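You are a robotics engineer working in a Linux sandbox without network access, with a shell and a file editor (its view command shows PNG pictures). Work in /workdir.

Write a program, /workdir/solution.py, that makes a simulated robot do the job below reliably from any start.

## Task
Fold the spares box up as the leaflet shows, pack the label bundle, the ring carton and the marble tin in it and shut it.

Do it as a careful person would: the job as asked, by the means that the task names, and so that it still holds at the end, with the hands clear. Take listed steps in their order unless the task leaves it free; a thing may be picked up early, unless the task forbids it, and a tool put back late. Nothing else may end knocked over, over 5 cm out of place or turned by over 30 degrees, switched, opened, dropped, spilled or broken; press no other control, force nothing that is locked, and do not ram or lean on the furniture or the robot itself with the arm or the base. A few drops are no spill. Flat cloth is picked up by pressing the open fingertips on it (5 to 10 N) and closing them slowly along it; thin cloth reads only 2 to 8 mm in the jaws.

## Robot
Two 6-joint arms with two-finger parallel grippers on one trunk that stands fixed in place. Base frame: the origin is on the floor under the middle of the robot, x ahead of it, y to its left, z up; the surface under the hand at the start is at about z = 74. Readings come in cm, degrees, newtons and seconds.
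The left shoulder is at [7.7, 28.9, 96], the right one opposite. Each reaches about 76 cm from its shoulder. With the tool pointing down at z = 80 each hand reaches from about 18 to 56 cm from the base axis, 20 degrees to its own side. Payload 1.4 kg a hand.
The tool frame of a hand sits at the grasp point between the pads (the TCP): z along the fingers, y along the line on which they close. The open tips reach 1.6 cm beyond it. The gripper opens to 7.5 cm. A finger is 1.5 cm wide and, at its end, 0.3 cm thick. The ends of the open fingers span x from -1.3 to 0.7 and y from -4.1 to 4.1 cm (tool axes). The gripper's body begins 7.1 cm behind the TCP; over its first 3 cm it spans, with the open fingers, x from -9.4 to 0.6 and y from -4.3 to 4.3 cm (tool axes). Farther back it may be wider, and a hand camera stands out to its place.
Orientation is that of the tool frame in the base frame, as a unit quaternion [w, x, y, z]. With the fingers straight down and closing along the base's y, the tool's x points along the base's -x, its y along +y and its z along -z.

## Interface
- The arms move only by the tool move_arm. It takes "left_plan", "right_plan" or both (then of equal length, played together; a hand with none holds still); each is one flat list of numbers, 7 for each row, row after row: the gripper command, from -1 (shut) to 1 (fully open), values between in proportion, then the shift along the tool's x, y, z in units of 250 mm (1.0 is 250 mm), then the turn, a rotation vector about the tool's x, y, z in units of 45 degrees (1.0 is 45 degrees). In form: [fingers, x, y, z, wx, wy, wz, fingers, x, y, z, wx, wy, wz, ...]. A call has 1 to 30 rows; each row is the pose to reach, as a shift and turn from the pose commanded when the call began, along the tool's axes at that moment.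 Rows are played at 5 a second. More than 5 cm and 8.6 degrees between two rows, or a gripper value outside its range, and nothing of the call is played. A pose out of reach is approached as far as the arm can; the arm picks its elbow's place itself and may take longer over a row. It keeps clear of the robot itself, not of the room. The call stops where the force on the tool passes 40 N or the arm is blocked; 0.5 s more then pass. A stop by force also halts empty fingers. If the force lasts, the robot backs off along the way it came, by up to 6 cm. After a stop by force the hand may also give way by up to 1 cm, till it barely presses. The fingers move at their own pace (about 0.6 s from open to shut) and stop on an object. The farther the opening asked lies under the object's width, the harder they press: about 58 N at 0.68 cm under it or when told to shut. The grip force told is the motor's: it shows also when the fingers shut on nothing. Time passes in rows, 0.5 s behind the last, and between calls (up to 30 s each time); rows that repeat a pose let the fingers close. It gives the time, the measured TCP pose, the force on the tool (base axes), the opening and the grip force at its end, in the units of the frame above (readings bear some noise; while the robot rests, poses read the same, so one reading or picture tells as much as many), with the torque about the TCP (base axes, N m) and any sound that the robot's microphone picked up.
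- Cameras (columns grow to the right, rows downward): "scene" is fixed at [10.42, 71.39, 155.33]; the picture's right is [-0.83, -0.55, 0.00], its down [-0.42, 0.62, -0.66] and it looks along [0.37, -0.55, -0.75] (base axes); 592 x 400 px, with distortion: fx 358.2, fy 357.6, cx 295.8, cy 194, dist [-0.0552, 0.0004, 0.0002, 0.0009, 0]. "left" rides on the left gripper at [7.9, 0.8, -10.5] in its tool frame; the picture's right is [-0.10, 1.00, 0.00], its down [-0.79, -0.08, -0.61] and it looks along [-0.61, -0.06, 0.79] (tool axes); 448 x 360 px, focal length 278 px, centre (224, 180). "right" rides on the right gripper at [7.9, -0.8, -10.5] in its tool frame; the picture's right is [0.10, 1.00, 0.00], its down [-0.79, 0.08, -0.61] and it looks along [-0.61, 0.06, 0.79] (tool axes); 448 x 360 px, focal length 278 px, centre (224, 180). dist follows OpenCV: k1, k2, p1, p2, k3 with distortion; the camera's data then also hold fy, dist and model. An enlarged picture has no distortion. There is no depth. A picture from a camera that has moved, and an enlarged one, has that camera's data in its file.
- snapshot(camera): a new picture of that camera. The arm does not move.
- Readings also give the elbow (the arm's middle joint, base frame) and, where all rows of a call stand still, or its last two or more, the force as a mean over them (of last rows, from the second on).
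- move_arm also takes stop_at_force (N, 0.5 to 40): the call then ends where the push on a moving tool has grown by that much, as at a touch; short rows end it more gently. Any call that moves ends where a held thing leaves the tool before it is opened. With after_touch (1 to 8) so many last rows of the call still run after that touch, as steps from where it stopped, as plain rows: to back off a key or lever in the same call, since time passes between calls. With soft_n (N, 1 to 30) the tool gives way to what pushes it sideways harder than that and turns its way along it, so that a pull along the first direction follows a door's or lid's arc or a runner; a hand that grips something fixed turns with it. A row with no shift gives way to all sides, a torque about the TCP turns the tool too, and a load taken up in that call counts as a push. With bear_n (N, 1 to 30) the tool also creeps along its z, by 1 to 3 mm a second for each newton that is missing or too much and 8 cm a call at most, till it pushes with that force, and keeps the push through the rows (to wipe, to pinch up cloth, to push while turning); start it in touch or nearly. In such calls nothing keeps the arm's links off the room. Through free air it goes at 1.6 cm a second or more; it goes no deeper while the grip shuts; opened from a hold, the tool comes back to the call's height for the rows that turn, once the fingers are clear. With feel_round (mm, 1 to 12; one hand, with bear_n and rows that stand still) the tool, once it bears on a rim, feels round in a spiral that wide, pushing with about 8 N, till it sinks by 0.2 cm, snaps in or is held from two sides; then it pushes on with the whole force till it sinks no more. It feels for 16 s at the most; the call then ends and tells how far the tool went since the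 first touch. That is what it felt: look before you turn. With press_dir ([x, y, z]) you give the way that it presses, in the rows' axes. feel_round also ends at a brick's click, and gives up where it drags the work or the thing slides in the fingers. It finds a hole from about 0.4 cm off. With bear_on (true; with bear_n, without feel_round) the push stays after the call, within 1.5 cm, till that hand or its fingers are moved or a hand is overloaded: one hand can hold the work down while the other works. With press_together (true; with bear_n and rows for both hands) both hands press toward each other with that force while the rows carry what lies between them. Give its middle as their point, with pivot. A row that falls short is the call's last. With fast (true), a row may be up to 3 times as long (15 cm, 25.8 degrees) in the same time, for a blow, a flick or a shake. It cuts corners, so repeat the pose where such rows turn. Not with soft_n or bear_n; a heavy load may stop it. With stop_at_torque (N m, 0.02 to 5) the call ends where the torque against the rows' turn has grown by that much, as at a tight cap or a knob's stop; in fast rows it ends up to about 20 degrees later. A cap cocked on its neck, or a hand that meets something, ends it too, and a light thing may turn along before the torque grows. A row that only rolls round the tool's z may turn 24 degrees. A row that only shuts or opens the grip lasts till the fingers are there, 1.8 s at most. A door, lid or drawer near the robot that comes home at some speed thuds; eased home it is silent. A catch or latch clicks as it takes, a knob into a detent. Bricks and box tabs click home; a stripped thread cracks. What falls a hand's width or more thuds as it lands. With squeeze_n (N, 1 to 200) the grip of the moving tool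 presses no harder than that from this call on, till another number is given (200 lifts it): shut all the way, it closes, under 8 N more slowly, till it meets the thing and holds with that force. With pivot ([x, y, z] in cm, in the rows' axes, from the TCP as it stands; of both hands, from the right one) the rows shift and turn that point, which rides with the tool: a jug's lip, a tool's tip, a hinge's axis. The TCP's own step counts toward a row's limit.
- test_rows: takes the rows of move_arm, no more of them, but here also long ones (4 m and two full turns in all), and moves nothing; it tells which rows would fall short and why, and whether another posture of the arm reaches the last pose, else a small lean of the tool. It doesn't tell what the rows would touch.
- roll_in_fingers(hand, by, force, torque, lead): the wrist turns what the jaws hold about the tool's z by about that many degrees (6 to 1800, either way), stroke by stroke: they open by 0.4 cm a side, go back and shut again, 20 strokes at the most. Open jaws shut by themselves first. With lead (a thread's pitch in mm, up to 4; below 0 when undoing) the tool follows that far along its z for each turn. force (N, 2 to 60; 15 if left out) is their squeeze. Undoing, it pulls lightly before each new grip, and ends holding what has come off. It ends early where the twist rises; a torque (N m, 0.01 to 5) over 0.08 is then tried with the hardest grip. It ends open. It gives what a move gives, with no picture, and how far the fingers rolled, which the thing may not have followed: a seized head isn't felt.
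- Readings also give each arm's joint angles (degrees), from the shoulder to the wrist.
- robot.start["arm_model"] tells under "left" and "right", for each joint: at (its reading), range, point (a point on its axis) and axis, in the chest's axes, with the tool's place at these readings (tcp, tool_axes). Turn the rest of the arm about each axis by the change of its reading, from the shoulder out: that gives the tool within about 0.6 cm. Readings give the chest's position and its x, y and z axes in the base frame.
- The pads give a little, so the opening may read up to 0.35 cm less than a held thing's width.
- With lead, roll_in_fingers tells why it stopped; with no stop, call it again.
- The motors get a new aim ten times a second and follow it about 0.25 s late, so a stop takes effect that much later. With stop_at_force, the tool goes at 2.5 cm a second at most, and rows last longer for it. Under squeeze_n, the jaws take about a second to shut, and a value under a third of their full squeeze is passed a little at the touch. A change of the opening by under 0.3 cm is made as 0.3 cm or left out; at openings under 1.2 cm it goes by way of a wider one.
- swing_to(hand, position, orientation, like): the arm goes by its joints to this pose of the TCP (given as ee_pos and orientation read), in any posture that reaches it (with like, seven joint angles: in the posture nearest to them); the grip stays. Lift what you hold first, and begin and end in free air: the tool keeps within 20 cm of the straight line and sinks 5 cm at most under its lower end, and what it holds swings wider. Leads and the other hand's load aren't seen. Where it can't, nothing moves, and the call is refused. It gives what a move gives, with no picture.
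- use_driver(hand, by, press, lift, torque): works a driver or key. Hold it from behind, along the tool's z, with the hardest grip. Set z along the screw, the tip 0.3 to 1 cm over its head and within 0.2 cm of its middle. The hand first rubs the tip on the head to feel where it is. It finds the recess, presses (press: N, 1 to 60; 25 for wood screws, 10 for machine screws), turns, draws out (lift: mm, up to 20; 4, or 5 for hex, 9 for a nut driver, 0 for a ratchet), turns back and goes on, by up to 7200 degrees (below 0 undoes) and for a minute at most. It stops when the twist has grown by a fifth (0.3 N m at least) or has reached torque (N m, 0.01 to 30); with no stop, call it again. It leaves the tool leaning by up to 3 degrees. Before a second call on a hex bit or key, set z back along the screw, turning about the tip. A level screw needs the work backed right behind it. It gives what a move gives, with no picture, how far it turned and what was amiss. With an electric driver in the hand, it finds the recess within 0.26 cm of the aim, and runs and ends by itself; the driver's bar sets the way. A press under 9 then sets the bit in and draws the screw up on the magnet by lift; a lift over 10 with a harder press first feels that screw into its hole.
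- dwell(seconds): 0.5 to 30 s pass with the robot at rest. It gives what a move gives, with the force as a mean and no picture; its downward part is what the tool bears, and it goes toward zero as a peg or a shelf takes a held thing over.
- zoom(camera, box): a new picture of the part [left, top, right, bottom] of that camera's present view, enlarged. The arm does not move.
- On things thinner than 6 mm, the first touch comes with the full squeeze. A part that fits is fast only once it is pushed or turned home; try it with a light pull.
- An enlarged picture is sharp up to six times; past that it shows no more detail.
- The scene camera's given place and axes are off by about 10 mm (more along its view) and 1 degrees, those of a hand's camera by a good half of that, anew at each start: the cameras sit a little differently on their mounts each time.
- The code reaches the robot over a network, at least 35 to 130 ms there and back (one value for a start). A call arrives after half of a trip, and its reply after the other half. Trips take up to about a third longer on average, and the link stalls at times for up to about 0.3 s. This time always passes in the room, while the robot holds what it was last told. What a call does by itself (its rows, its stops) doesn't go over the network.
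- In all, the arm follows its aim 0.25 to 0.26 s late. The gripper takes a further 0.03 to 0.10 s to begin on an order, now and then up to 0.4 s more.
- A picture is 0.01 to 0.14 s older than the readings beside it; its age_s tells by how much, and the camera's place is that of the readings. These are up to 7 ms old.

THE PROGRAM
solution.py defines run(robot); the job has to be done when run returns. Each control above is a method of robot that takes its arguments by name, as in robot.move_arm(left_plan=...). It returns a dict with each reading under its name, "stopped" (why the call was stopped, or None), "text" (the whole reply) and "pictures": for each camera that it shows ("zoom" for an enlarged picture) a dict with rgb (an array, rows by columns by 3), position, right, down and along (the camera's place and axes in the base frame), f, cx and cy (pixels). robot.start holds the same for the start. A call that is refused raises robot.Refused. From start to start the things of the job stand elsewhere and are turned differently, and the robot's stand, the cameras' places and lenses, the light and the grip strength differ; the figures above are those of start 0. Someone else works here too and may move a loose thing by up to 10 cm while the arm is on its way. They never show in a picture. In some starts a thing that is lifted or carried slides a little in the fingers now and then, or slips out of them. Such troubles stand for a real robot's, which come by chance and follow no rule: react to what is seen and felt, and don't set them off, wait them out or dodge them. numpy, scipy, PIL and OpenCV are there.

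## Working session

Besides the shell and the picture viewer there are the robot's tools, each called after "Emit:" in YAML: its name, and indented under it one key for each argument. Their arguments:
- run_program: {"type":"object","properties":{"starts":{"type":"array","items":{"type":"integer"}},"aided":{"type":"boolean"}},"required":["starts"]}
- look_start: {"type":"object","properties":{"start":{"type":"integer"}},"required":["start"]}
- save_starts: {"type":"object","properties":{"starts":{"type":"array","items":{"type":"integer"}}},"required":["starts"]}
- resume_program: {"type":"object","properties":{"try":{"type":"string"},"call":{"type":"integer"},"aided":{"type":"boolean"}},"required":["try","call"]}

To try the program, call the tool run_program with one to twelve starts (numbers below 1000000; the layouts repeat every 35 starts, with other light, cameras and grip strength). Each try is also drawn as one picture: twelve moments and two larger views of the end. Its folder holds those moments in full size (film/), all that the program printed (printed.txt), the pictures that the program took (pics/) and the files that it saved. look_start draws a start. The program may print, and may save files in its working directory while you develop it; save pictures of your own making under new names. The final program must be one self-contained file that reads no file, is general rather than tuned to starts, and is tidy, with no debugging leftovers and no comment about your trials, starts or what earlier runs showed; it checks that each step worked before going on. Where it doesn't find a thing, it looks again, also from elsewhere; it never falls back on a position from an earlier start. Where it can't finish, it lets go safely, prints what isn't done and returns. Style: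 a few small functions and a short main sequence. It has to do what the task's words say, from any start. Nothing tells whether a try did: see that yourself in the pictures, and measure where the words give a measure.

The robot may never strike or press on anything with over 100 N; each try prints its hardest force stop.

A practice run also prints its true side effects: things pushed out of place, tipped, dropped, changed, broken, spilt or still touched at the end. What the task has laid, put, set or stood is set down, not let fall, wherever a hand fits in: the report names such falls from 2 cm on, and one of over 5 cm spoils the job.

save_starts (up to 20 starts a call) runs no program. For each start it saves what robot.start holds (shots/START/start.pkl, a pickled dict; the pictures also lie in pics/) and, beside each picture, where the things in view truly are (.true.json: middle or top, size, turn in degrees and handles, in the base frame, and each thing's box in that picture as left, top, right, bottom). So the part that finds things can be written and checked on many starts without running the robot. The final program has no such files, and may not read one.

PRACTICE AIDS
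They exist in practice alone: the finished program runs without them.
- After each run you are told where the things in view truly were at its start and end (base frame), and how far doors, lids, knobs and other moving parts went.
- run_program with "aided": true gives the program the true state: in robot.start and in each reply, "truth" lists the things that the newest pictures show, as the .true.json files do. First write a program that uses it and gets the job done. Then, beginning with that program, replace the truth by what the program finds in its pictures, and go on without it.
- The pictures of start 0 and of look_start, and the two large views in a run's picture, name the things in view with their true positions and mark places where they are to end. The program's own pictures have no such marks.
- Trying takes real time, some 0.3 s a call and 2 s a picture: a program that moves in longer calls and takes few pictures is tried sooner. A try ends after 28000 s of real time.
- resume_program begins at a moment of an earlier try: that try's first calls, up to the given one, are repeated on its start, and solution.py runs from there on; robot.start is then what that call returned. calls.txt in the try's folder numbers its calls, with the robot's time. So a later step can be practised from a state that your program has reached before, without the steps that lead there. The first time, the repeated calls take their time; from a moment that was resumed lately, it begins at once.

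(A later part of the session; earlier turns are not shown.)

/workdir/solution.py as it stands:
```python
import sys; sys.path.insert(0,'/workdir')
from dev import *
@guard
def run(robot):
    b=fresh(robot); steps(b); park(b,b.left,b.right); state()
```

```bash
cd /workdir; for s in 0 4 2; do echo == $s; awk '/CK fold_ears/{f=1} f' runs/121_start$s/log.txt | cut -c1-190 | head -60; done
```

```text
== 0
CK fold_ears 185
187 come_in l -3.2,1.6,-0.0 e-0.7,0.1,-0.3 F-2,5,22 w0.0 
188 come_in r -2.2,-15.7,3.6 e-0.2,-0.1,-0.2 F0,-2,2 w5.0 
189 meet_edge r -2.5,-17.0,0.1 e-0.5,-0.6,-0.4 F-2,1,7 w7.5 
190 meet_edge r -2.3,-15.3,0.4 e-0.3,1.2,0.2 F-4,-5,3 w7.5 
191 meet_edge r -2.3,-15.0,0.3 e-0.3,0.3,0.4 F-3,-13,5 w7.5 
192 pry r -2.2,-14.1,4.0 e-0.2,0.4,0.5 F1,-12,-0 w7.5 iw=13 wt=14 fw=6
193 arch r -2.2,-12.1,5.5 e-0.2,1.8,1.3 F-2,-10,8 w7.5 iw=18 wt=46 fw=-0
194 arch r -2.2,-17.2,3.3 e-0.2,-0.1,-0.3 F3,3,-1 w7.5 iw=4 wt=19
195 let_go l -2.6,13.7,9.2 e-0.0,0.1,-0.4 F3,0,-0 w0.0 r -2.4,-17.4,9.2 e-0.2,-0.2,-0.3 F0,0,-2 w7.5 [38.1,14.6 2] 
198 survey m763 37.8,15.1,2.0 front=1(-4) top=19(+16) inner=4(-7)
200 come_in l -3.6,1.8,-0.0 e-1.1,0.3,-0.3 F-2,6,24 w0.0 
201 come_in r -2.0,-18.0,0.7 e-0.0,-0.1,0.1 F-3,-1,2 w0.0 
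202 crease_ri r -2.1,-13.6,0.8 e-0.1,0.1,0.2 F-3,-8,3 w0.0 wt=37 iw=11 fw=10
203 crease_ri r -2.0,-11.4,4.2 e0.0,0.1,0.0 F-0,-3,-3 w0.0 wt=21 iw=5 fw=54 lfe=83
204 crease_ri r -2.1,-8.0,5.6 e-0.1,-2.9,-2.8 F-0,-10,-0 w0.0 fw=93 lfe=112 ls=82 rfe=118
205 crease_ri r -2.2,-5.1,4.0 e-0.2,-1.1,0.0 F-2,-5,12 w0.0 fw=128 ls=34 lfe=150 rfe=150 rs=34
wait fw=130 ls=29 lfe=146 rfe=146 rs=29
207 crease_ri r -1.9,-17.0,5.9 e0.1,-0.1,-0.4 F3,2,-3 w0.0 ls=57 fw=71 lfe=87 rs=56 rfe=90
208 let_go l -3.2,13.9,9.3 e-0.2,0.3,-0.3 F2,0,-0 w0.0 r -2.0,-17.1,9.7 e-0.2,-0.1,-0.3 F0,-0,-2 w0.0 
211 survey m290 37.1,16.1,2.0 ERR -0.8,1.5,-0.2 s-=57(+10) e-+=90(+11) e--=87(-19) front=71(-21) top=21(+31) e++=94(+16) s+=56(+10) inner=5(-1)
213 come_in l -3.4,1.5,0.0 e-0.9,-0.0,-0.3 F-0,4,22 w0.0 
214 come_in r -2.0,-9.1,3.4 e0.0,-0.2,-0.2 F-2,-2,2 w7.5 fw=68
215 stand_wal r -2.2,-5.6,7.5 e-0.2,0.2,0.2 F-2,-7,3 w7.5 [38.1,14.5 2] wt=19 fw=106 lfe=131 rfe=129
216 stand_wal r -2.0,-5.6,7.6 e-0.0,0.7,0.8 F0,-3,3 w6.1 fw=111 lfe=146 rfe=144
217 roll r -1.4,-5.1,6.3 e0.6,0.9,1.2 F-3,-3,7 w5.2 iw=7 wt=28 fw=114 ls=55 lfe=152 rfe=151 rs=54
218 roll r -1.4,-4.8,5.8 e0.6,1.2,1.3 F-1,-3,10 w5.2 iw=10 wt=34 fw=115 ls=54 lfe=153 rfe=153 rs=54
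219 roll r -1.3,-5.0,6.6 e0.7,1.0,1.3 F3,1,5 w5.5 iw=6 wt=24 ls=52 rs=52
220 roll r -1.6,-5.7,3.7 e0.4,0.3,-0.1 F-1,-1,8 w4.7 wt=56 iw=16 fw=117 ls=50 rfe=155 rs=50
221 roll r -1.6,-5.8,3.4 e0.4,0.4,0.4 F-2,-3,10 w4.3 wt=64 fw=118 ls=49 lfe=155 rfe=156 rs=49
222 roll r -1.5,-6.1,3.0 e0.5,0.6,0.8 F-2,-2,9 w3.3 wt=82 fw=121 iw=13 ls=46 lfe=164 rfe=164 rs=46
223 roll r -1.5,-6.5,3.4 e0.5,0.9,1.7 F-2,-3,11 w1.9 wt=103 fw=120 iw=3 lfe=171 rfe=171
224 seat_tabs r -1.4,-6.0,2.8 e0.6,0.8,2.6 F-4,-4,13 w2.9 wt=95 fw=122 iw=8 ls=44 rs=44
225 seat_tabs r -1.0,-6.5,4.1 e1.0,1.0,3.5 F1,3,10 w0.8 wt=102 iw=2
226 seat_tabs r -1.2,-6.3,4.0 e0.8,1.3,3.4 F-4,-4,11 w0.8 
227 seat_tabs r -1.2,-6.3,4.0 e0.8,1.3,3.4 F-2,-4,14 w0.8 
228 seat_tabs r -1.2,-6.7,2.5 e0.8,1.2,1.7 F3,2,3 w7.5 wt=82 iw=8 ls=46 lfe=161 rfe=161 rs=46
229 seat_tabs r -1.7,-8.2,10.7 e0.3,-0.3,-0.3 F1,0,-2 w7.5 iw=5 wt=58 ls=57 fw=71 lfe=102 rfe=102 rs=56
230 let_go l -3.1,13.7,9.3 e-0.4,0.1,-0.2 F3,1,-2 w0.0 r -1.9,-17.6,10.6 e0.1,-0.6,-0.1 F4,2,-0 w7.5 
233 survey m613 38.1,14.8,2.0 e--=102(-36) front=71(-9) top=58(+26) inner=5(+87) e+-=102(-17)
235 come_in l -3.4,1.8,0.0 e-0.9,0.3,-0.3 F-2,4,21 w0.0 
236 come_in r -2.2,-8.6,4.0 e-0.2,0.3,0.4 F-3,-3,4 w7.5 wt=60 fw=95 lfe=129 ls=64 rfe=129 rs=61
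237 stand_wal r -2.3,-5.1,8.1 e-0.3,0.7,0.8 F-2,-6,2 w7.5 iw=4 wt=49 fw=98 ls=67 lfe=123 rfe=124 rs=64
238 stand_wal r -2.3,-5.0,8.0 e-0.3,1.2,1.3 F-1,-2,3 w6.1 wt=47 fw=101 lfe=127 rfe=128 rs=66
239 roll r -2.2,-4.2,7.0 e-0.2,1.8,1.9 F-3,-5,4 w5.2 wt=50 fw=104 lfe=140 rfe=139
240 let_go l -2.8,13.8,11.7 e-0.1,0.2,-0.3 F3,0,0 w0.0 r -2.6,-16.5,11.8 e-0.1,-0.5,-0.2 F4,0,-0 w5.2 [38.0,15.6 2] fw=71 lfe=102 rfe=102 ls=65
NOTE broken off
243 survey m505 37.9,15.8,2.0 e--=102(-36) front=71(-9) top=50(+34) inner=4(+84) e+-=102(-17)
245 come_in l -3.3,1.7,0.0 e-0.8,0.2,-0.3 F1,2,20 w0.0 rs=65
246 come_in r -2.1,-8.9,4.1 e-0.1,0.1,0.5 F-4,-2,4 w7.5 wt=59 fw=92 lfe=119 ls=69 rfe=120 rs=68
247 stand_wal r -2.1,-4.8,8.5 e-0.1,1.0,1.2 F-3,-6,3 w7.5 wt=48 fw=98 ls=71 lfe=120 rs=70
248 stand_wal r -2.1,-4.8,8.4 e-0.1,1.4,1.6 F0,-2,3 w6.1 
249 roll r -2.0,-3.9,7.5 e-0.0,2.1,2.3 F-5,-6,5 w5.4 iw=4 wt=53 fw=99 lfe=127 rfe=127
250 let_go l -2.7,13.8,11.8 e-0.0,0.2,-0.2 F3,-0,-1 w0.0 r -2.4,-16.1,11.7 e-0.1,-0.0,-0.3 F3,1,-1 w5.4 [37.8,16.5 1] fw=71 lfe=102 rfe=102
NOTE broken off
253 survey m542 37.6,16.9,1.0 e--=102(-22) front=71(-10) top=54(+32) inner=4(+88) e+-=102(-13)
255 come_in l -3.2,1.6,-0.0 e-0.7,0.1,-0.3 F-2,5,21 w0.0 
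256 come_in r -2.2,-8.8,4.1 e-0.2,0.1,0.5 F-4,-4,4 w7.5 wt=60 fw=94 iw=5 lfe=120 ls=74 rfe=120 rs=74
257 stand_wal r -2.1,-5.0,8.4 e-0.1,0.8,1.1 F-2,-6,3 w7.5 wt=50 fw=98 ls=71 lfe=126 rfe=130 rs=72
258 stand_wal r -2.1,-5.1,8.2 e-0.1,1.2,1.4 F-0,-3,4 w6.1 fw=100 ls=69 lfe=128 rfe=134 rs=72
== 4
CK fold_ears 183
185 come_in l -3.2,1.8,0.0 e-0.7,0.3,-0.2 F-0,4,21 w0.0 
186 come_in r -2.4,-15.8,3.5 e-0.4,-0.2,-0.3 F-0,-1,1 w5.0 
187 meet_edge r -2.6,-16.7,0.3 e-0.6,-0.2,-0.2 F-1,-0,8 w7.5 
188 meet_edge r -2.3,-15.0,0.5 e-0.3,1.2,0.2 F-4,-6,4 w7.5 
189 meet_edge r -2.4,-14.7,0.4 e-0.4,0.3,0.4 F-4,-14,5 w7.5 
190 pry r -2.3,-13.9,4.0 e-0.3,0.3,0.3 F-0,-11,1 w7.5 iw=13 wt=13 fw=6
191 arch r -2.3,-12.9,4.7 e-0.3,0.8,0.6 F-4,-14,6 w7.5 iw=17 wt=32 fw=-0
192 arch r -2.3,-11.4,5.9 e-0.3,1.8,1.3 F-2,-9,9 w7.5 wt=50
193 arch r -2.3,-17.1,3.1 e-0.3,-0.3,-0.4 F4,2,-1 w7.5 iw=4 wt=21
194 let_go l -2.5,13.9,9.5 e-0.2,0.3,-0.0 F3,1,-1 w0.0 r -2.4,-17.3,9.2 e-0.2,-0.2,-0.3 F-0,0,-2 w7.5 
197 survey m753 38.1,15.5,3.3 front=0(+1) top=21(+12) inner=4(-10)
199 come_in l -3.3,1.8,0.0 e-0.8,0.3,-0.3 F-1,5,22 w0.0 
200 come_in r -2.1,-18.0,0.5 e-0.1,-0.1,-0.1 F-1,-2,2 w0.0 
201 crease_ri r -2.2,-13.7,1.0 e-0.2,0.0,0.4 F-3,-8,4 w0.0 iw=11 wt=39 fw=6
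202 crease_ri r -2.1,-11.4,4.2 e-0.1,-0.0,-0.0 F-1,-3,-5 w0.0 wt=23 iw=6 fw=49
203 crease_ri r -2.1,-7.7,5.7 e-0.1,-2.3,-2.9 F1,-8,-3 w0.0 [38.2,14.8 2] fw=92 lfe=104 ls=82 rfe=105
204 crease_ri r -2.2,-4.9,4.3 e-0.2,-0.8,0.3 F-1,-5,12 w0.0 [38.2,14.9 2] fw=126 ls=38 lfe=154 rfe=154 rs=38
wait [38.3,14.9 2] fw=128 ls=33 lfe=148 rfe=149 rs=33
206 crease_ri r -1.8,-17.1,6.0 e0.2,-0.1,-0.3 F3,1,-2 w0.0 [38.3,14.8 2] ls=61 fw=70 lfe=87 rs=59 rfe=90
207 let_go l -2.5,13.8,9.3 e-0.2,0.1,-0.2 F2,1,-1 w0.0 r -1.9,-17.1,9.7 e-0.2,-0.1,-0.2 F0,1,-3 w0.0 
210 survey m693 38.3,15.3,3.3 s-=61(+6) front=70(-1) s+=59(+5) top=23(+11) inner=6(-12)
212 come_in l -3.3,1.9,0.0 e-0.8,0.4,-0.3 F-2,4,21 w0.0 
213 come_in r -2.1,-18.0,0.5 e-0.1,-0.1,-0.1 F-2,-0,3 w0.0 
214 crease_ri r -2.3,-12.2,1.8 e-0.3,1.5,1.2 F-2,-2,2 w0.0 
215 crease_ri r -1.8,-10.0,5.9 e0.2,1.4,1.7 F-0,-1,-2 w0.0 
216 crease_ri r -2.3,-5.4,7.7 e-0.3,-0.1,-0.8 F1,-3,-3 w0.0 fw=99 lfe=114 ls=64 rfe=114 rs=62
217 crease_ri r -2.3,-3.6,4.6 e-0.3,0.5,0.5 F-0,2,8 w0.0 wt=75 iw=14 fw=111 ls=60 lfe=160 rfe=160 rs=60
wait ls=60 rs=59
219 crease_ri r -2.0,-17.1,6.0 e0.0,-0.2,-0.3 F2,1,-2 w0.0 ls=61 wt=40 iw=6 fw=70 lfe=93 rfe=94
220 let_go l -2.5,13.7,9.5 e-0.1,0.0,-0.0 F3,1,-1 w0.0 r -2.2,-17.3,9.8 e-0.2,-0.1,-0.2 F-1,1,-2 w0.0 
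223 survey m881 38.3,15.2,3.3 front=70(-1) top=40(+7) inner=6(-5)
225 come_in l -3.2,1.7,0.0 e-0.7,0.2,-0.2 F-1,4,20 w0.0 
226 come_in r -2.3,-8.7,4.1 e-0.3,0.3,0.5 F-3,-3,4 w7.5 wt=43 fw=100 lfe=123 ls=66 rfe=124 rs=64
227 stand_wal r -2.2,-4.9,8.1 e-0.2,0.9,0.8 F-2,-5,2 w7.5 wt=36 fw=96 ls=68 lfe=111 rfe=112 rs=66
228 stand_wal r -2.2,-5.1,7.9 e-0.2,1.2,1.2 F-1,-3,3 w6.1 fw=99 lfe=120 rfe=118
229 roll r -2.0,-5.3,5.3 e-0.0,0.7,0.1 F-2,-1,5 w5.2 [38.3,14.7 2] wt=55 iw=11 lfe=131 ls=73 rfe=132 rs=72
230 roll r -2.1,-5.2,5.5 e-0.1,0.7,0.9 F-3,-5,10 w5.0 lfe=133 rfe=134
231 roll r -2.0,-5.6,5.2 e0.0,0.4,-0.2 F2,4,2 w5.3 wt=57 rfe=133
232 roll r -2.2,-5.5,5.4 e-0.2,0.5,1.6 F-4,-5,15 w4.7 iw=12 lfe=134 ls=75 rfe=135 rs=74
233 roll r -2.2,-5.3,5.5 e-0.2,1.0,2.5 F-3,-7,18 w4.2 lfe=136 rfe=136
234 let_go l -2.4,14.0,11.9 e-0.1,0.4,-0.1 F3,1,-1 w0.0 r -3.2,-16.7,11.8 e-0.3,-0.2,-0.2 F3,2,2 w4.2 [38.1,16.0 1] iw=6 wt=40 fw=70 lfe=93 rfe=94
NOTE broken off
237 survey m796 37.9,16.5,1.3 front=70(-1) s+=75(+0) top=40(+6) inner=6(-5)
239 come_in l -3.4,1.7,0.0 e-0.9,0.2,-0.2 F-1,4,22 w0.0 
240 come_in r -2.2,-9.0,4.1 e-0.2,-0.1,0.4 F-5,-6,5 w7.5 wt=53 fw=96 lfe=116 rfe=116 rs=75
241 stand_wal r -2.4,-5.2,7.9 e-0.4,0.6,0.6 F-4,-5,1 w7.5 wt=37 fw=94 lfe=105 rfe=105
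242 stand_wal r -2.2,-5.5,7.5 e-0.2,0.8,0.7 F1,-3,2 w6.1 fw=96 lfe=116 rfe=116 rs=74
243 roll r -2.1,-5.6,5.4 e-0.1,0.4,0.3 F-3,-3,7 w5.3 wt=56 iw=13 fw=95 ls=78 rfe=117 rs=78
244 roll r -2.2,-5.5,5.6 e-0.2,0.4,1.1 F-3,-6,11 w5.0 wt=58 iw=15 lfe=118 ls=79 rfe=119 rs=79
245 roll r -2.0,-5.7,5.2 e0.0,0.3,-0.1 F3,3,3 w5.3 wt=60 iw=13
246 roll r -2.2,-5.7,5.4 e-0.2,0.3,1.6 F-4,-7,16 w4.7 iw=16 lfe=120 ls=80 rfe=120 rs=80
247 roll r -2.2,-5.6,5.5 e-0.2,0.7,2.5 F-4,-8,18 w4.3 iw=18
248 let_go l -3.0,13.7,11.9 e-0.1,0.1,-0.1 F3,1,0 w0.0 r -2.6,-16.7,11.9 e-0.2,-0.1,-0.1 F3,2,-1 w4.2 [37.9,16.9 0] iw=7 wt=40 fw=70 lfe=93 rfe=94
NOTE broken off
251 survey m783 37.7,17.4,1.3 front=70(-1) top=40(+7) inner=7(-6)
253 come_in l -3.2,1.7,0.0 e-0.7,0.2,-0.3 F1,4,22 w0.0 rs=76
254 come_in r -2.2,-9.0,4.1 e-0.2,-0.1,0.5 F-4,-5,5 w7.5 wt=53 fw=94 lfe=118 ls=79 rfe=111 rs=77
255 stand_wal r -2.4,-5.1,8.0 e-0.4,0.6,0.7 F-2,-6,1 w7.5 wt=38 fw=93 lfe=107 rfe=103 rs=76
256 stand_wal r -2.5,-5.4,7.6 e-0.5,0.8,0.8 F-1,-3,3 w6.1 fw=95 ls=77 lfe=119 rfe=113
== 2
CK fold_ears 220
222 come_in l -3.3,1.8,0.0 e-0.8,0.3,-0.2 F-2,6,23 w0.0 
223 come_in r -2.4,-15.6,3.6 e-0.4,-0.0,-0.3 F1,-1,1 w5.0 
224 meet_edge r -2.5,-16.8,0.0 e-0.5,-0.4,-0.5 F-0,1,6 w7.5 
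225 meet_edge r -2.5,-15.3,0.2 e-0.5,1.0,0.2 F-3,-5,5 w7.5 
226 meet_edge r -2.4,-14.8,0.2 e-0.4,0.5,0.4 F-3,-13,4 w7.5 
227 pry r -2.2,-13.9,3.9 e-0.2,0.4,0.5 F-1,-12,1 w7.5 iw=13 wt=13 fw=6
228 arch r -2.3,-12.0,5.2 e-0.3,1.7,1.1 F-2,-10,8 w7.5 iw=20 wt=42 fw=-0
229 arch r -2.3,-10.9,5.9 e-0.3,2.4,1.5 F-1,-8,10 w7.5 wt=56
230 arch r -2.3,-16.9,3.3 e-0.3,-0.1,-0.2 F4,3,-2 w7.5 iw=6 wt=28
231 let_go l -2.5,13.8,9.3 e-0.3,0.1,-0.3 F3,1,-1 w0.0 r -2.6,-17.1,9.1 e-0.3,-0.2,-0.3 F-1,1,-2 w7.5 
234 survey m642 38.7,15.3,4.3 front=0(+5) inner=6(-4) top=28(-0)
236 come_in l -3.2,1.7,0.1 e-0.7,0.2,-0.2 F-2,4,20 w0.0 
237 come_in r -2.0,-17.9,0.6 e0.0,0.0,0.0 F-2,-0,2 w0.0 
238 crease_ri r -2.2,-13.8,0.7 e-0.2,-0.1,0.1 F-4,-8,3 w0.0 iw=10 wt=42 fw=5
239 crease_ri r -2.1,-11.7,4.6 e-0.1,-0.3,0.4 F-0,-6,-1 w0.0 wt=38 iw=8 fw=48
240 crease_ri r -2.2,-5.8,7.3 e-0.2,-0.6,-1.1 F1,-4,-2 w0.0 iw=9 wt=41 fw=92 lfe=104 rfe=100
241 crease_ri r -1.9,-3.8,4.7 e0.1,0.3,0.7 F-1,0,8 w0.0 iw=65 wt=40 lfe=97 rfe=96 rs=82
wait [38.5,15.3 4] iw=70 wt=44 fw=91 lfe=94 rfe=94 rs=84
243 crease_ri r -2.0,-17.1,6.0 e-0.0,-0.2,-0.3 F2,1,-2 w0.0 wt=29 iw=35 fw=50 lfe=88 rs=82 rfe=85
244 let_go l -2.2,13.9,9.4 e-0.1,0.2,-0.1 F2,1,-0 w0.0 r -2.3,-17.3,9.8 e-0.3,-0.1,-0.2 F0,2,-2 w0.0 
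247 survey m654 38.7,15.1,4.3 front=50(+0) inner=35(-31) top=29(+25)
249 come_in l -3.3,1.8,0.1 e-0.8,0.3,-0.2 F-0,5,20 w0.0 
250 come_in r -2.2,-9.1,3.4 e-0.2,-0.1,-0.2 F-2,-3,1 w7.5 fw=45
251 stand_wal r -2.2,-5.4,7.6 e-0.2,0.4,0.3 F-2,-5,1 w7.5 fw=90 lfe=91 rfe=92
252 stand_wal r -2.3,-5.7,7.3 e-0.3,0.5,0.5 F-1,-4,3 w6.2 fw=92 lfe=103 rfe=98
253 roll r -2.2,-6.1,4.5 e-0.2,-0.1,-0.7 F-2,-3,4 w5.3 wt=43 iw=51 fw=86 lfe=89 rfe=89
254 roll r -2.2,-6.1,3.9 e-0.2,-0.2,-0.7 F-2,-2,6 w5.0 wt=40 iw=66 fw=88 lfe=90 rfe=91
255 roll r -2.3,-6.1,4.6 e-0.3,-0.1,-0.7 F4,2,-0 w5.3 wt=45 iw=51 fw=83 lfe=88 rfe=88
256 roll r -2.4,-6.3,2.8 e-0.4,-0.3,-1.1 F-1,-2,6 w4.8 wt=50 iw=76 fw=87 lfe=89 ls=84 rfe=89 rs=84
257 roll r -2.5,-6.3,2.2 e-0.5,-0.0,-0.8 F-2,-3,7 w4.2 iw=85
STUCK stopped in row 5 (right hand): the held thing left the tool; the commanded pose is now the measured one []
259 roll l -3.3,1.8,0.0 e-0.8,0.3,-0.2 F-3,4,22 w0.0 r -2.1,-6.6,1.9 e-0.1,0.1,-0.3 F3,4,2 w3.2 iw=98 fw=88 ls=86 rs=86
260 roll r -2.2,-7.3,1.6 e-0.2,0.2,-0.1 F-3,-1,4 w1.9 [38.5,15.2 4] iw=111 wt=52
261 seat_tabs r -2.3,-6.6,-0.0 e-0.3,0.2,-0.2 F-2,-3,5 w2.9 [38.6,15.2 4] iw=104 ls=87 rs=87
262 seat_tabs r -2.0,-7.6,0.3 e0.0,-0.1,-0.3 F4,5,-0 w0.8 fw=90 iw=121 wt=58
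263 seat_tabs r -2.3,-7.5,0.1 e-0.3,0.0,-0.5 F-4,-5,0 w0.9 iw=120 wt=60 ls=88 rs=88
264 seat_tabs r -2.2,-7.5,0.3 e-0.2,0.0,-0.3 F0,-2,-5 w0.9 
265 seat_tabs r -2.2,-8.0,0.3 e-0.2,-0.1,-0.5 F4,4,-2 w7.5 fw=52 wt=31 lfe=88 iw=69 rfe=85 rs=82
266 seat_tabs r -2.0,-8.1,10.6 e-0.0,-0.2,-0.4 F-1,0,-1 w7.5 
267 let_go l -2.3,13.6,9.3 e-0.1,-0.0,-0.2 F2,-1,-1 w0.0 r -2.7,-17.2,10.4 e-0.1,-0.3,-0.3 F4,2,-1 w7.5 
268 recover l -2.4,13.7,11.8 e-0.1,0.0,-0.2 F-1,0,-2 w0.0 r -2.9,-17.4,11.8 e-0.1,-0.2,-0.2 F-0,0,-2 w7.5 
273 survey m593 38.7,15.3,4.3 e--=88(+9) front=52(-1) inner=69(+9) top=31(-5)
275 come_in l -3.3,1.7,0.0 e-0.8,0.2,-0.2 F-1,4,22 w0.0 
276 come_in r -2.0,-9.1,3.8 e0.0,-0.1,0.2 F-4,-3,3 w7.5 wt=33 iw=74 fw=69 rfe=97
277 stand_wal r -2.1,-5.7,7.5 e-0.1,0.1,0.2 F-3,-7,0 w7.5 wt=31 iw=69 fw=90 lfe=90 rfe=94
278 stand_wal r -2.1,-6.1,7.0 e-0.1,0.2,0.2 F0,-5,3 w6.2 lfe=95
279 roll r -2.0,-5.7,5.8 e-0.0,0.3,0.7 F-3,-8,2 w5.4 lfe=96
280 roll r -2.0,-5.6,5.3 e0.0,0.4,0.8 F-4,-8,3 w5.1 
281 roll r -2.1,-5.8,5.3 e-0.1,0.2,-0.1 F4,-1,-1 w5.4 lfe=90
282 roll r -2.2,-5.7,4.4 e-0.2,0.3,0.5 F-3,-8,4 w4.8 iw=71
283 roll r -2.2,-6.1,3.6 e-0.2,0.1,0.7 F-2,-5,9 w4.2 wt=27 iw=88 rfe=92
284 roll r -2.1,-6.6,3.1 e-0.1,0.1,0.9 F-1,-1,10 w3.3 iw=103 wt=28 fw=89 rfe=89 rs=83
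285 roll r -2.1,-7.2,3.0 e-0.1,0.3,1.3 F-3,-3,8 w2.2 wt=34 iw=113 rs=85
286 seat_tabs r -2.2,-6.7,0.0 e-0.2,0.1,-0.2 F-3,-4,4 w2.9 iw=108 wt=47 rs=87
287 seat_tabs r -1.9,-7.8,0.3 e0.1,-0.3,-0.3 F4,5,-0 w0.9 fw=90 iw=121 wt=58 rs=88
288 seat_tabs r -2.2,-7.8,0.1 e-0.2,-0.2,-0.5 F-3,-7,-1 w0.9 iw=120 wt=60
289 seat_tabs r -2.2,-7.8,0.1 e-0.2,-0.3,-0.5 F-4,-7,-1 w0.9 
290 seat_tabs r -2.1,-7.7,0.4 e-0.1,0.2,-0.4 F3,5,-2 w7.5 fw=52 iw=71 lfe=88 wt=31 rfe=85 rs=82
291 seat_tabs r -2.0,-8.1,10.8 e0.0,-0.2,-0.2 F0,-0,-3 w7.5 
```

```bash
cd /workdir; awk '/CK fold_ears/{f=1} f' runs/121_start6/log.txt | cut -c1-170 | grep -v -E "let_go|recover" | sed -n '10,62p'
```

```text
223 arch r -2.2,-16.9,3.4 e-0.2,-0.1,-0.1 F4,2,-1 w7.5 [37.5,15.1 0] iw=5 wt=32 fw=-0
227 survey m920 37.6,15.3,1.0 inner=5(-3) top=32(+4) front=0(+0)
229 come_in l -3.2,1.8,-0.0 e-0.7,0.3,-0.3 F-2,5,21 w0.0 
230 come_in r -2.0,-18.0,0.7 e-0.0,-0.1,0.1 F-1,-1,2 w0.0 
231 crease_ri r -2.2,-13.6,0.8 e-0.2,0.1,0.2 F-3,-7,2 w0.0 iw=8 wt=48 fw=3
232 crease_ri r -2.1,-12.1,4.1 e-0.1,-0.6,-0.1 F-2,-8,-1 w0.0 wt=54 fw=37
233 crease_ri r -2.2,-5.1,7.5 e-0.2,-0.3,-0.6 F0,-2,-1 w0.0 iw=8 wt=51 fw=91 lfe=100 ls=80 rfe=97
234 crease_ri r -1.8,-3.8,5.2 e0.2,0.3,1.2 F-0,-2,11 w0.0 iw=45 wt=53 lfe=99 ls=84
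wait iw=47 wt=56 rs=84
236 crease_ri r -1.9,-17.1,6.0 e0.1,-0.2,-0.3 F3,1,-2 w0.0 wt=41 iw=22 fw=50 lfe=83 rs=83 rfe=84
240 survey m912 37.6,15.1,1.0 inner=22(-16) top=41(+15) front=50(-0)
242 come_in l -3.2,1.7,-0.0 e-0.7,0.2,-0.3 F-1,6,21 w0.0 
243 come_in r -2.2,-8.3,4.4 e-0.2,0.6,0.8 F-3,-3,2 w7.5 wt=69 iw=32 fw=64 lfe=86 ls=82
244 stand_wal r -1.9,-5.4,7.9 e0.1,0.4,0.6 F-2,-6,1 w7.5 iw=22 wt=40 fw=89 ls=81 lfe=93 rfe=92 rs=82
245 stand_wal r -2.0,-5.6,7.6 e-0.0,0.6,0.8 F-0,-4,3 w6.2 fw=92 lfe=99 rfe=100
246 roll r -2.0,-5.7,5.3 e-0.0,0.3,0.1 F-2,-3,3 w5.3 wt=49 iw=32 fw=90 lfe=96 rfe=95
247 roll r -2.1,-5.7,4.3 e-0.1,0.2,-0.2 F-2,-1,6 w5.0 [37.5,15.0 0] wt=57 iw=42 ls=84 rs=84
248 roll r -2.2,-6.1,5.0 e-0.2,-0.0,-0.3 F2,2,-0 w5.3 wt=63 iw=31 fw=81 lfe=88 rfe=88
249 roll r -2.5,-6.4,2.5 e-0.5,-0.4,-1.4 F-2,-1,4 w4.8 iw=45 wt=85 fw=87 lfe=89 ls=88 rfe=89 rs=88
250 roll r -2.5,-6.6,1.9 e-0.5,-0.4,-1.1 F-2,-1,6 w4.3 iw=52 wt=89
251 roll r -2.4,-6.6,1.5 e-0.4,0.1,-0.8 F-2,-2,4 w3.2 iw=60 fw=88 wt=91
252 roll r -2.4,-7.0,1.4 e-0.4,0.4,-0.3 F-3,-3,1 w2.1 iw=71 ls=90 rs=90
253 seat_tabs r -2.3,-6.4,0.2 e-0.3,0.4,0.0 F-3,-4,4 w3.0 iw=65 wt=92
254 seat_tabs r -2.0,-7.6,0.5 e0.0,-0.0,-0.1 F5,6,-0 w0.8 [37.5,14.9 0] fw=90 iw=110 wt=70 ls=88 rs=88
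255 seat_tabs r -2.3,-7.6,0.4 e-0.3,-0.0,-0.2 F-3,-6,0 w0.9 [37.6,14.9 0] iw=108 wt=72
256 seat_tabs r -2.3,-7.6,0.4 e-0.3,-0.0,-0.2 F-3,-5,1 w0.9 
257 seat_tabs r -2.2,-7.9,0.6 e-0.2,0.0,-0.2 F3,5,-2 w7.5 iw=106 wt=73
258 seat_tabs r -2.2,-8.0,10.9 e-0.2,-0.1,-0.1 F-1,0,-1 w7.5 
262 survey m759 37.6,15.1,1.0 inner=106(-8) top=73(+5) front=90(+1)
264 come_in l -0.0,-7.3,6.3 e-0.0,0.1,-0.2 F0,1,1 w5.0 
SOUND heard: click, click
265 press_rim l -0.5,-7.2,5.0 e-0.5,0.2,-0.7 F1,-1,30 w5.0 wt=90 iw=89 ls=89 rs=89
269 survey m688 37.9,15.1,1.0 inner=89(+4) top=90(-6) front=90(+2)
271 come_in l 0.0,-7.5,6.5 e0.0,-0.1,-0.0 F-1,-0,2 w5.0 
272 press_rim l -0.4,-7.2,5.1 e-0.4,0.2,-0.6 F2,-1,30 w5.0 
276 survey m733 38.1,15.1,1.0
CK fold_front 276
277 slide l -0.5,23.9,0.0 e-0.5,-0.1,0.0 F0,0,7 w0.0 r -0.8,-0.4,0.3 e-0.8,-0.4,0.3 F2,1,11 w0.0 
278 slide l -0.5,10.8,0.0 e0.2,-1.1,0.0 F-0,2,4 w0.0 r -1.7,-13.2,0.2 e-0.6,-1.0,-0.1 F3,5,6 w0.0 [36.8,4.4 -2] 
279 slide l -0.5,10.7,8.0 e-0.0,-0.0,-0.0 F1,-1,-1 w0.0 r -1.7,-13.4,8.4 e-0.1,-0.3,0.2 F1,0,-2 w0.0 
283 survey m752 37.1,4.6,-1.0
284 come_in r 3.6,-7.5,2.6 e-0.4,0.0,-0.2 F1,-1,2 w4.0 
286 come_in l -11.8,22.6,-0.3 e-0.9,0.6,-0.5 F0,-0,13 w0.0 
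287 grip r 3.8,-7.7,2.6 e-0.2,-0.2,-0.2 F-6,-2,-0 w0.9 [36.9,4.5 -1] iw=90
288 loosen_wi r 1.9,-7.7,7.7 e-0.1,-0.2,-0.1 F-3,-2,0 w0.9 [36.0,4.4 -2 T22] llw=6 ld=-2
290 loosen_wi r 3.7,-7.6,2.5 e-0.3,-0.1,-0.3 F-5,-3,0 w0.9 [36.8,4.6 -1] ld=-1
291 release r 3.7,-7.6,2.6 e-0.0,0.1,0.1 F-2,-2,1 w3.4 wt=90
295 survey m767 37.3,4.8,-0.0 w-=1(+3)
296 come_in r 3.6,-7.5,2.6 e-0.4,0.1,-0.2 F1,0,2 w4.0 
298 come_in l -11.8,22.5,-0.3 e-0.9,0.5,-0.5 F0,-0,14 w0.0 llw=-0
299 grip r 3.7,-7.8,2.7 e-0.3,-0.2,-0.1 F-5,-3,0 w0.9 [36.9,4.6 -1] ld=0
300 loosen_wi r 1.5,-7.3,7.5 e-0.5,0.2,-0.2 F-4,-2,-1 w0.9 [35.3,5.1 0 T21] llw=-9 ld=-3
302 loosen_wi r 3.9,-7.6,2.6 e-0.1,-0.0,-0.2 F-4,-2,-1 w0.9 [36.9,4.8 0] 
```

```bash
cd /workdir; awk '/CK fold_front/{f=1} f' runs/121_start6/log.txt | cut -c1-170 | grep -v -E "let_go|recover" | sed -n '15,40p'; echo; awk '/CK fold_front/{f=1} f' runs/120_start1/log.txt | cut -c1-170 | grep -v -E "let_go|recover" | sed -n '5,34p'
```

```text
299 grip r 3.7,-7.8,2.7 e-0.3,-0.2,-0.1 F-5,-3,0 w0.9 [36.9,4.6 -1] ld=0
300 loosen_wi r 1.5,-7.3,7.5 e-0.5,0.2,-0.2 F-4,-2,-1 w0.9 [35.3,5.1 0 T21] llw=-9 ld=-3
302 loosen_wi r 3.9,-7.6,2.6 e-0.1,-0.0,-0.2 F-4,-2,-1 w0.9 [36.9,4.8 0] 
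303 release r 3.8,-7.6,2.6 e-0.0,0.0,0.0 F-1,-0,1 w3.4 
307 survey m765 37.4,5.0,1.0 w-=-0(+2)
308 come_in r 3.6,-7.3,2.6 e-0.4,0.2,-0.2 F0,-0,1 w4.0 
310 come_in l -11.9,22.5,-0.3 e-1.0,0.5,-0.5 F1,0,13 w0.0 
311 grip r 3.8,-7.7,2.6 e-0.2,-0.2,-0.2 F2,1,0 w0.9 iw=92
312 loosen_wi r 1.6,-7.3,7.5 e-0.3,0.3,-0.2 F-4,-1,-0 w0.9 [35.5,5.3 1 T21] llw=-9 ld=-3
314 loosen_wi r 3.7,-7.7,2.6 e-0.3,-0.1,-0.2 F-5,-3,0 w0.9 [36.7,4.9 1] 
315 release r 3.5,-7.7,2.6 e-0.2,-0.0,0.0 F-2,-0,1 w3.4 wt=88
319 survey m783 36.9,5.0,1.0 w-=-1(+6)
320 come_in r 3.7,-7.4,2.7 e-0.3,0.2,-0.1 F-1,0,1 w4.0 
322 come_in l -11.9,22.5,-0.3 e-1.0,0.5,-0.6 F-1,1,12 w0.0 [36.7,4.9 1 T1] llw=-4
323 grip r 3.8,-7.7,2.7 e-0.2,-0.2,-0.1 F-6,-2,1 w0.9 
324 loosen_wi r 1.3,-7.5,7.4 e-0.7,0.1,-0.3 F-4,-2,-1 w0.9 [34.8,5.0 3 T22] llw=-8
326 loosen_wi r 3.9,-7.6,2.6 e-0.1,-0.0,-0.2 F-5,-3,0 w0.9 [36.7,5.0 1 T1] ld=-0
327 release r 3.7,-7.7,2.6 e-0.2,-0.1,0.1 F-6,-3,1 w3.3 [36.6,4.9 1] wt=87
331 survey m793 36.9,5.2,2.0 w-=-0(+4)
run:5 steps:156 fold_lid:1580 achieve:1504 Stuck("couldn't loosen a wing")

265 survey m579 37.9,4.8,1.0
266 come_in r 3.4,-7.5,2.4 e-0.6,0.1,-0.4 F-1,0,1 w4.0 
268 come_in l -11.6,22.5,-0.0 e-0.7,0.5,-0.3 F-0,-1,17 w0.0 
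269 grip r 3.7,-7.6,2.4 e-0.3,-0.1,-0.4 F-6,-2,-0 w0.9 
270 loosen_wi r 1.6,-7.8,7.4 e-0.4,-0.2,-0.4 F-4,-2,-1 w0.9 [38.2,4.7 0 T21] llw=21
272 loosen_wi r 4.0,-7.5,2.5 e0.0,0.0,-0.3 F-5,-3,-1 w0.9 [39.6,5.0 0 T1] llw=18
273 release r 3.8,-7.6,2.5 e-0.3,-0.1,0.0 F-0,-0,-0 w3.4 [39.3,4.8 0] 
277 survey m727 37.9,4.8,1.0 w-=18(+1)
278 fold_lid_ l -11.4,23.1,13.1 e-0.2,0.1,-0.1 F2,1,1 w3.0 
280 come_in r -0.2,19.1,-0.2 e-1.2,-0.4,-0.4 F2,-4,17 w0.0 [39.4,5.0 0] 
281 come_in l -12.0,23.0,2.3 e-0.6,-0.0,-0.2 F-0,0,2 w7.5 
282 fold l -8.2,23.0,3.7 e0.3,0.0,0.0 F-2,1,-5 w3.0 [39.4,5.1 0] llw=85
283 fold l -6.7,23.0,3.6 e0.1,0.0,0.1 F-2,1,1 w3.0 llw=110
284 fold l -5.3,23.0,2.6 e0.3,0.0,0.1 F-2,1,4 w2.7 llw=143
285 fold l -4.9,23.1,1.1 e0.6,0.1,0.0 F2,1,5 w2.1 llw=172
286 fold l -4.9,23.1,1.1 e0.6,0.1,0.1 F4,-0,2 w2.1 
wait 
288 fold l -7.8,23.1,3.8 e0.3,0.1,0.0 F0,1,-2 w2.9 llw=101
292 survey m728 38.1,5.0,1.0 w-=98(+2)
293 slide l -0.6,24.0,0.1 e-0.6,0.0,0.1 F-1,0,7 w0.0 r -0.6,-0.3,-0.0 e-0.6,-0.3,-0.0 F4,3,10 w0.0 
294 slide l -0.9,21.9,0.2 e-0.3,-0.1,0.1 F4,3,6 w0.0 r -1.2,-2.7,0.0 e-0.2,-0.7,0.1 F2,6,5 w0.0 [38.8,3.4 0] 
295 slide l -0.6,22.0,8.2 e0.3,0.1,0.1 F0,-0,-2 w0.0 r -0.8,-2.5,8.1 e0.4,0.2,0.0 F1,-0,-1 w0.0 
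299 survey m665 37.4,3.6,0.0
300 come_in r -2.4,-7.7,2.6 e-0.4,-0.1,-0.2 F0,-0,1 w4.0 
301 come_in l 11.1,22.0,-0.2 e-0.8,-0.0,-0.5 F-2,-0,18 w0.0 
302 grip r -2.1,-7.7,2.7 e-0.1,-0.2,-0.1 F-1,-0,2 w0.9 iw=91
303 loosen_wi r 0.4,-7.2,6.8 e0.5,0.4,-0.2 F4,4,0 w0.9 [40.1,4.0 1 T21] rlw=21 ld=2
305 loosen_wi r -2.2,-7.7,2.8 e-0.2,-0.1,0.0 F2,2,-2 w0.9 [38.9,3.4 -1] ld=-0
306 release r -2.1,-7.6,2.8 e0.1,0.1,0.0 F2,1,-1 w3.4 wt=88
310 survey m721 37.9,3.6,0.0 w+=17(+2)
```

```bash
cd /workdir; ls runs/121_start6/film; tail -50 runs/121_start6/calls.txt | cut -c1-60 | awk 'NR%4==0'; cat mont.py
```

```text
00_0s.png
01_38s.png
02_62s.png
03_100s.png
04_146s.png
05_189s.png
06_273s.png
07_339s.png
08_492s.png
09_679s.png
10_754s.png
11_844s.png
285 698.8 s move_arm
289 712.1 s move_arm
293 724.3 s move_arm
297 738.5 s move_arm
301 751.8 s move_arm
305 764.1 s move_arm
309 778.2 s move_arm
313 791.5 s move_arm
317 803.7 s move_arm
321 818.3 s move_arm
325 831.5 s move_arm
329 843.8 s move_arm
import sys, cv2, numpy as np, glob, os
# usage: mont.py cols height files...
cols=int(sys.argv[1]); H=int(sys.argv[2]); fs=sys.argv[3:]
ims=[]
for f in fs:
    i=cv2.imread(f); i=cv2.resize(i,(int(i.shape[1]*H/i.shape[0]),H),interpolation=cv2.INTER_AREA if i.shape[0]>H else cv2.INTER_CUBIC)
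    cv2.putText(i,os.path.basename(f)[:-4],(3,14),0,0.5,(0,255,0),1); ims.append(i)
W=max(i.shape[1] for i in ims)
ims=[np.pad(i,((0,0),(0,W-i.shape[1]),(0,0))) for i in ims]
while len(ims)%cols: ims.append(np.zeros_like(ims[0]))
cv2.imwrite('/workdir/my/a.png',np.vstack([np.hstack(ims[k:k+cols]) for k in range(0,len(ims),cols)]))
```

```bash
cd /workdir; python3 -c "
import cv2
a=[cv2.imread('runs/121_start6/film/'+n) for n in ('10_754s.png','11_844s.png')]
print(a[0].shape)
import numpy as np
cv2.imwrite('my/a.png',np.hstack(a))"
```

```text
(400, 640, 3)
```

View /workdir/my/a.png

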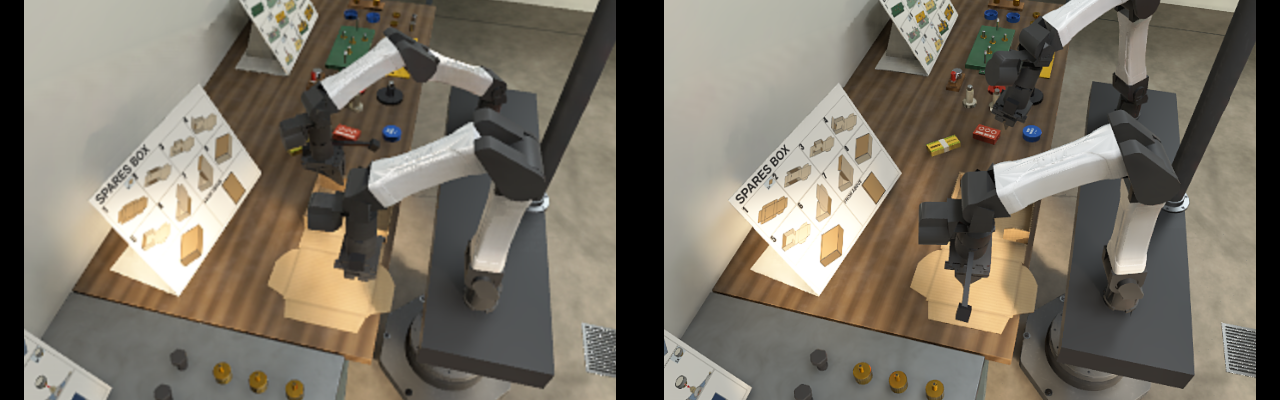

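```bash
cd /workdir; cat mock.py; grep -h -A1 "would meet" runs/121_start{3,5,7,8,9,11,13,14}/log.txt | grep -v "^--" | cut -c1-200 | awk 'NR<=40' | grep "model gap" | head -24
```

```text
"""kinematic stand-in for the robot: checks reach, row sizes, hand-hand, hand-chest and hand-table clearance"""
import sys,pickle,json,os,glob,importlib.util,numpy as np
from scipy.spatial.transform import Rotation as Rot
sys.path.insert(0,'/workdir')
from kin import *; import coll
class Refused(Exception): pass
class Mock:
    Refused=Refused
    def __init__(s,n,start=None):
        s.start=start or pickle.load(open(f'/workdir/shots/{n}/start.pkl','rb')); s.pics=pickle.load(open(f'/workdir/shots/{n}/start.pkl','rb'))['pictures']
        T={}
        for f in glob.glob(f'/workdir/shots/{n}/pics/*.true.json'):
            t=json.load(open(f)); T.update({x['name']:x for x in (t if isinstance(t,list) else t['things'])})
        s.start['truth']=list(T.values()); s._n=0; s.P={}; s.w={}
        for h in BASE:
            q=s.start[h+'_orientation']; s.P[h]=(np.array(s.start[h+'_ee_pos']),Rot.from_quat([*q[1:],q[0]]).as_matrix()); s.w[h]=s.start[h+'_gripper_width']
    def reply(s):
        r={k:v for k,v in s.start.items()}; r['text']=''; r['stopped']=None
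        for h in BASE:
            q=Rot.from_matrix(s.P[h][1]).as_quat(); r[h+'_ee_pos']=list(s.P[h][0]); r[h+'_orientation']=[q[3],*q[:3]]; r[h+'_gripper_width']=s.w[h]
        return r
    def move_arm(s,left_plan=None,right_plan=None,**kw):
        s._n+=1; pl={h:np.reshape(v,(-1,7)) for h,v in (('left',left_plan),('right',right_plan)) if v is not None}
        P0=dict(s.P); bad={}
        def note(k,v,*a):
            if k not in bad or v<bad[k][0]: bad[k]=(round(float(v),1),*a)
        n=len(next(iter(pl.values())))
        for i in range(n):
            for h,v in pl.items():
                p0,R0=P0[h]; p=p0+R0@v[i,1:4]*25; R=R0@Rot.from_rotvec(v[i,4:]*np.pi/4).as_matrix()
                if np.linalg.norm(p-s.P[h][0])>5.001 or np.degrees(Rot.from_matrix(s.P[h][1].T@R).magnitude())>8.6: note('STEP '+h,-1,i)
                s.P[h]=(p,R); s.w[h]=(v[i,0]+1)*3.75
                m=margin(h,p,R)
                if m<2: note('limit '+h,m,i,np.round(p,0),None if ik(h,p,R) is None else ik(h,p,R).round())
            if i%2 and i<n-1: continue
            A={h:coll.parts(h,*s.P[h],s.w[h]) for h in BASE}
            d=coll.dist(A['left'],A['right'],bool(os.environ.get('FF')))
            if d[0]<float(os.environ.get("GAP",1.2)): note('hands',d[0],i,*d[1:])
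            for h in pl:
                for k,X in A[h].items():
                    if k[0]!='f' or k=='fore':
                        if X[:,2].min()<75.5 and not os.environ.get("FF"): note('table '+h,X[:,2].min()-74,i,k)
                    Y=X[(abs(X[:,1])<42)&(X[:,2]>83)&(X[:,2]<93)]
                    if len(Y) and Y[:,0].min()<16.2 and k!='fore': note('chest '+h,Y[:,0].min(),i,k,Y[Y[:,0].argmin()].round())
        for k,v in bad.items(): print('call',s._n,k,*v)
        return s.reply()
    def snapshot(s,camera): s._n+=1; r=s.reply(); r['pictures']={camera:s.pics[camera]}; return r
    def zoom(s,camera,box): return s.snapshot(camera)
    def dwell(s,seconds): s._n+=1; return s.reply()
if __name__=='__main__':
    os.makedirs('/workdir/tmp',exist_ok=True); os.chdir('/workdir/tmp')
    for n in sys.argv[1:]:
        sp=importlib.util.spec_from_file_location('solution','/workdir/solution.py'); m=importlib.util.module_from_spec(sp); sp.loader.exec_module(m)
        r=Mock(int(n)); m.run(r); print('start',n,'calls',r._n)
model gap (np.float64(3.6479325628785855), 'fore', 'wrist') l 38.6,19.8,69.7 j-0.5,61.3,92.7,46.3,-21.2,-73.3 r 24.7,13.7,83.3 j71.7,62.1,44.5,71.0,-8.4,-21.1
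model gap (np.float64(3.482573573259204), 'fore', 'wrist') l 43.5,17.5,77.8 j0.1,52.3,90.6,48.8,-32.8,-74.7 r 24.8,13.1,86.3 j70.8,55.8,49.3,70.1,-7.4,-19.4
model gap (np.float64(4.29945545378004), 'fore', 'wrist') l 44.1,17.5,78.2 j0.1,52.0,89.8,48.6,-32.8,-74.8 r 25.1,12.5,85.2 j70.8,57.5,49.0,70.9,-8.6,-20.9
model gap (np.float64(4.25255082482816), 'fore', 'wrist') l 44.0,17.2,78.4 j-0.9,51.0,89.7,49.4,-30.7,-76.1 r 25.2,12.4,85.4 j71.2,58.2,47.4,72.5,-9.7,-22.3
model gap (np.float64(4.1863604153365275), 'fore', 'wrist') l 36.6,19.4,70.2 j-1.1,57.8,99.4,42.8,-21.2,-73.0 r 23.6,13.6,83.3 j72.8,60.9,46.9,70.2,-8.6,-19.0
model gap (np.float64(4.204869511136416), 'fore', 'wrist') l 41.3,17.2,77.7 j-0.5,49.1,97.3,45.5,-32.4,-74.4 r 23.2,12.9,86.3 j72.4,53.8,53.0,68.8,-7.6,-16.4
model gap (np.float64(4.748300987979539), 'fore', 'wrist') l 42.0,17.1,78.2 j-0.5,48.9,96.2,45.5,-32.9,-73.9 r 23.5,12.5,85.8 j72.5,55.3,51.8,70.3,-9.1,-17.2
model gap (np.float64(4.404806628466593), 'fore', 'wrist') l 41.7,16.9,78.3 j-1.8,47.6,96.4,46.3,-29.8,-75.6 r 23.9,12.4,86.1 j72.4,55.7,50.7,71.3,-9.7,-19.7
model gap (np.float64(3.7775530737689564), 'fore', 'wrist') l 34.5,19.5,70.6 j-1.0,54.2,106.6,38.9,-21.1,-72.9 r 23.6,13.7,83.3 j72.8,61.1,46.4,70.4,-8.6,-19.0
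model gap (np.float64(3.3895130697429376), 'fore', 'wrist') l 38.9,17.1,77.7 j-0.5,45.6,104.9,41.5,-32.7,-74.6 r 23.5,13.4,86.5 j72.4,55.3,49.7,70.4,-7.9,-16.5
model gap (np.float64(3.9354726779242144), 'fore', 'wrist') l 39.7,17.1,78.1 j-0.6,45.2,103.9,41.3,-32.6,-74.6 r 23.7,12.9,86.1 j72.6,56.5,48.8,71.7,-9.2,-18.2
model gap (np.float64(4.119363797797743), 'fore', 'wrist') l 39.4,16.8,78.3 j-1.8,44.4,103.5,42.9,-30.4,-75.7 r 23.6,12.6,85.9 j72.8,57.1,48.3,72.8,-9.4,-19.4
model gap (np.float64(3.305734144686779), 'fore', 'wrist') l 33.0,19.5,70.9 j-1.2,51.9,111.0,36.7,-21.0,-72.0 r 23.4,14.0,83.3 j73.0,62.3,44.1,71.6,-8.7,-17.8
model gap (np.float64(2.9550307282520842), 'fore', 'wrist') l 37.1,17.1,77.7 j-0.6,43.6,109.4,39.7,-32.7,-73.6 r 23.4,13.7,86.3 j72.5,56.7,47.7,71.2,-8.1,-15.2
model gap (np.float64(3.6014135965761804), 'fore', 'wrist') l 37.6,17.1,77.9 j-0.7,43.0,109.2,39.2,-32.4,-74.4 r 23.4,13.2,85.8 j72.8,57.6,47.5,72.2,-9.0,-16.1
model gap (np.float64(3.079507571239237), 'fore', 'wrist') l 37.5,16.8,79.2 j-2.1,40.2,108.9,42.0,-30.2,-75.4 r 23.7,13.0,86.8 j72.8,58.5,43.7,75.8,-9.7,-18.5
model gap (np.float64(2.250709440187056), 'fore', 'wrist') l 39.4,20.0,69.1 j-0.5,62.8,90.0,46.9,-19.9,-73.3 r 26.3,13.6,83.3 j69.5,62.8,43.1,70.8,-7.4,-21.4
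model gap (np.float64(2.863524086542), 'fore', 'wrist') l 44.8,17.5,77.3 j-0.3,53.5,88.0,48.0,-31.2,-75.4 r 26.4,12.7,86.3 j68.6,55.3,50.1,68.8,-6.7,-19.6
model gap (np.float64(3.3343970623348778), 'fore', 'wrist') l 45.5,17.4,77.9 j-0.3,53.1,87.2,47.8,-31.7,-75.9 r 26.5,12.3,85.4 j68.6,57.2,48.7,70.1,-7.1,-21.4
model gap (np.float64(2.746355813717516), 'fore', 'wrist') l 45.0,17.1,78.2 j-1.2,52.5,87.0,49.7,-30.1,-76.9 r 26.7,12.4,86.3 j68.9,57.0,47.2,71.6,-8.0,-22.4
```

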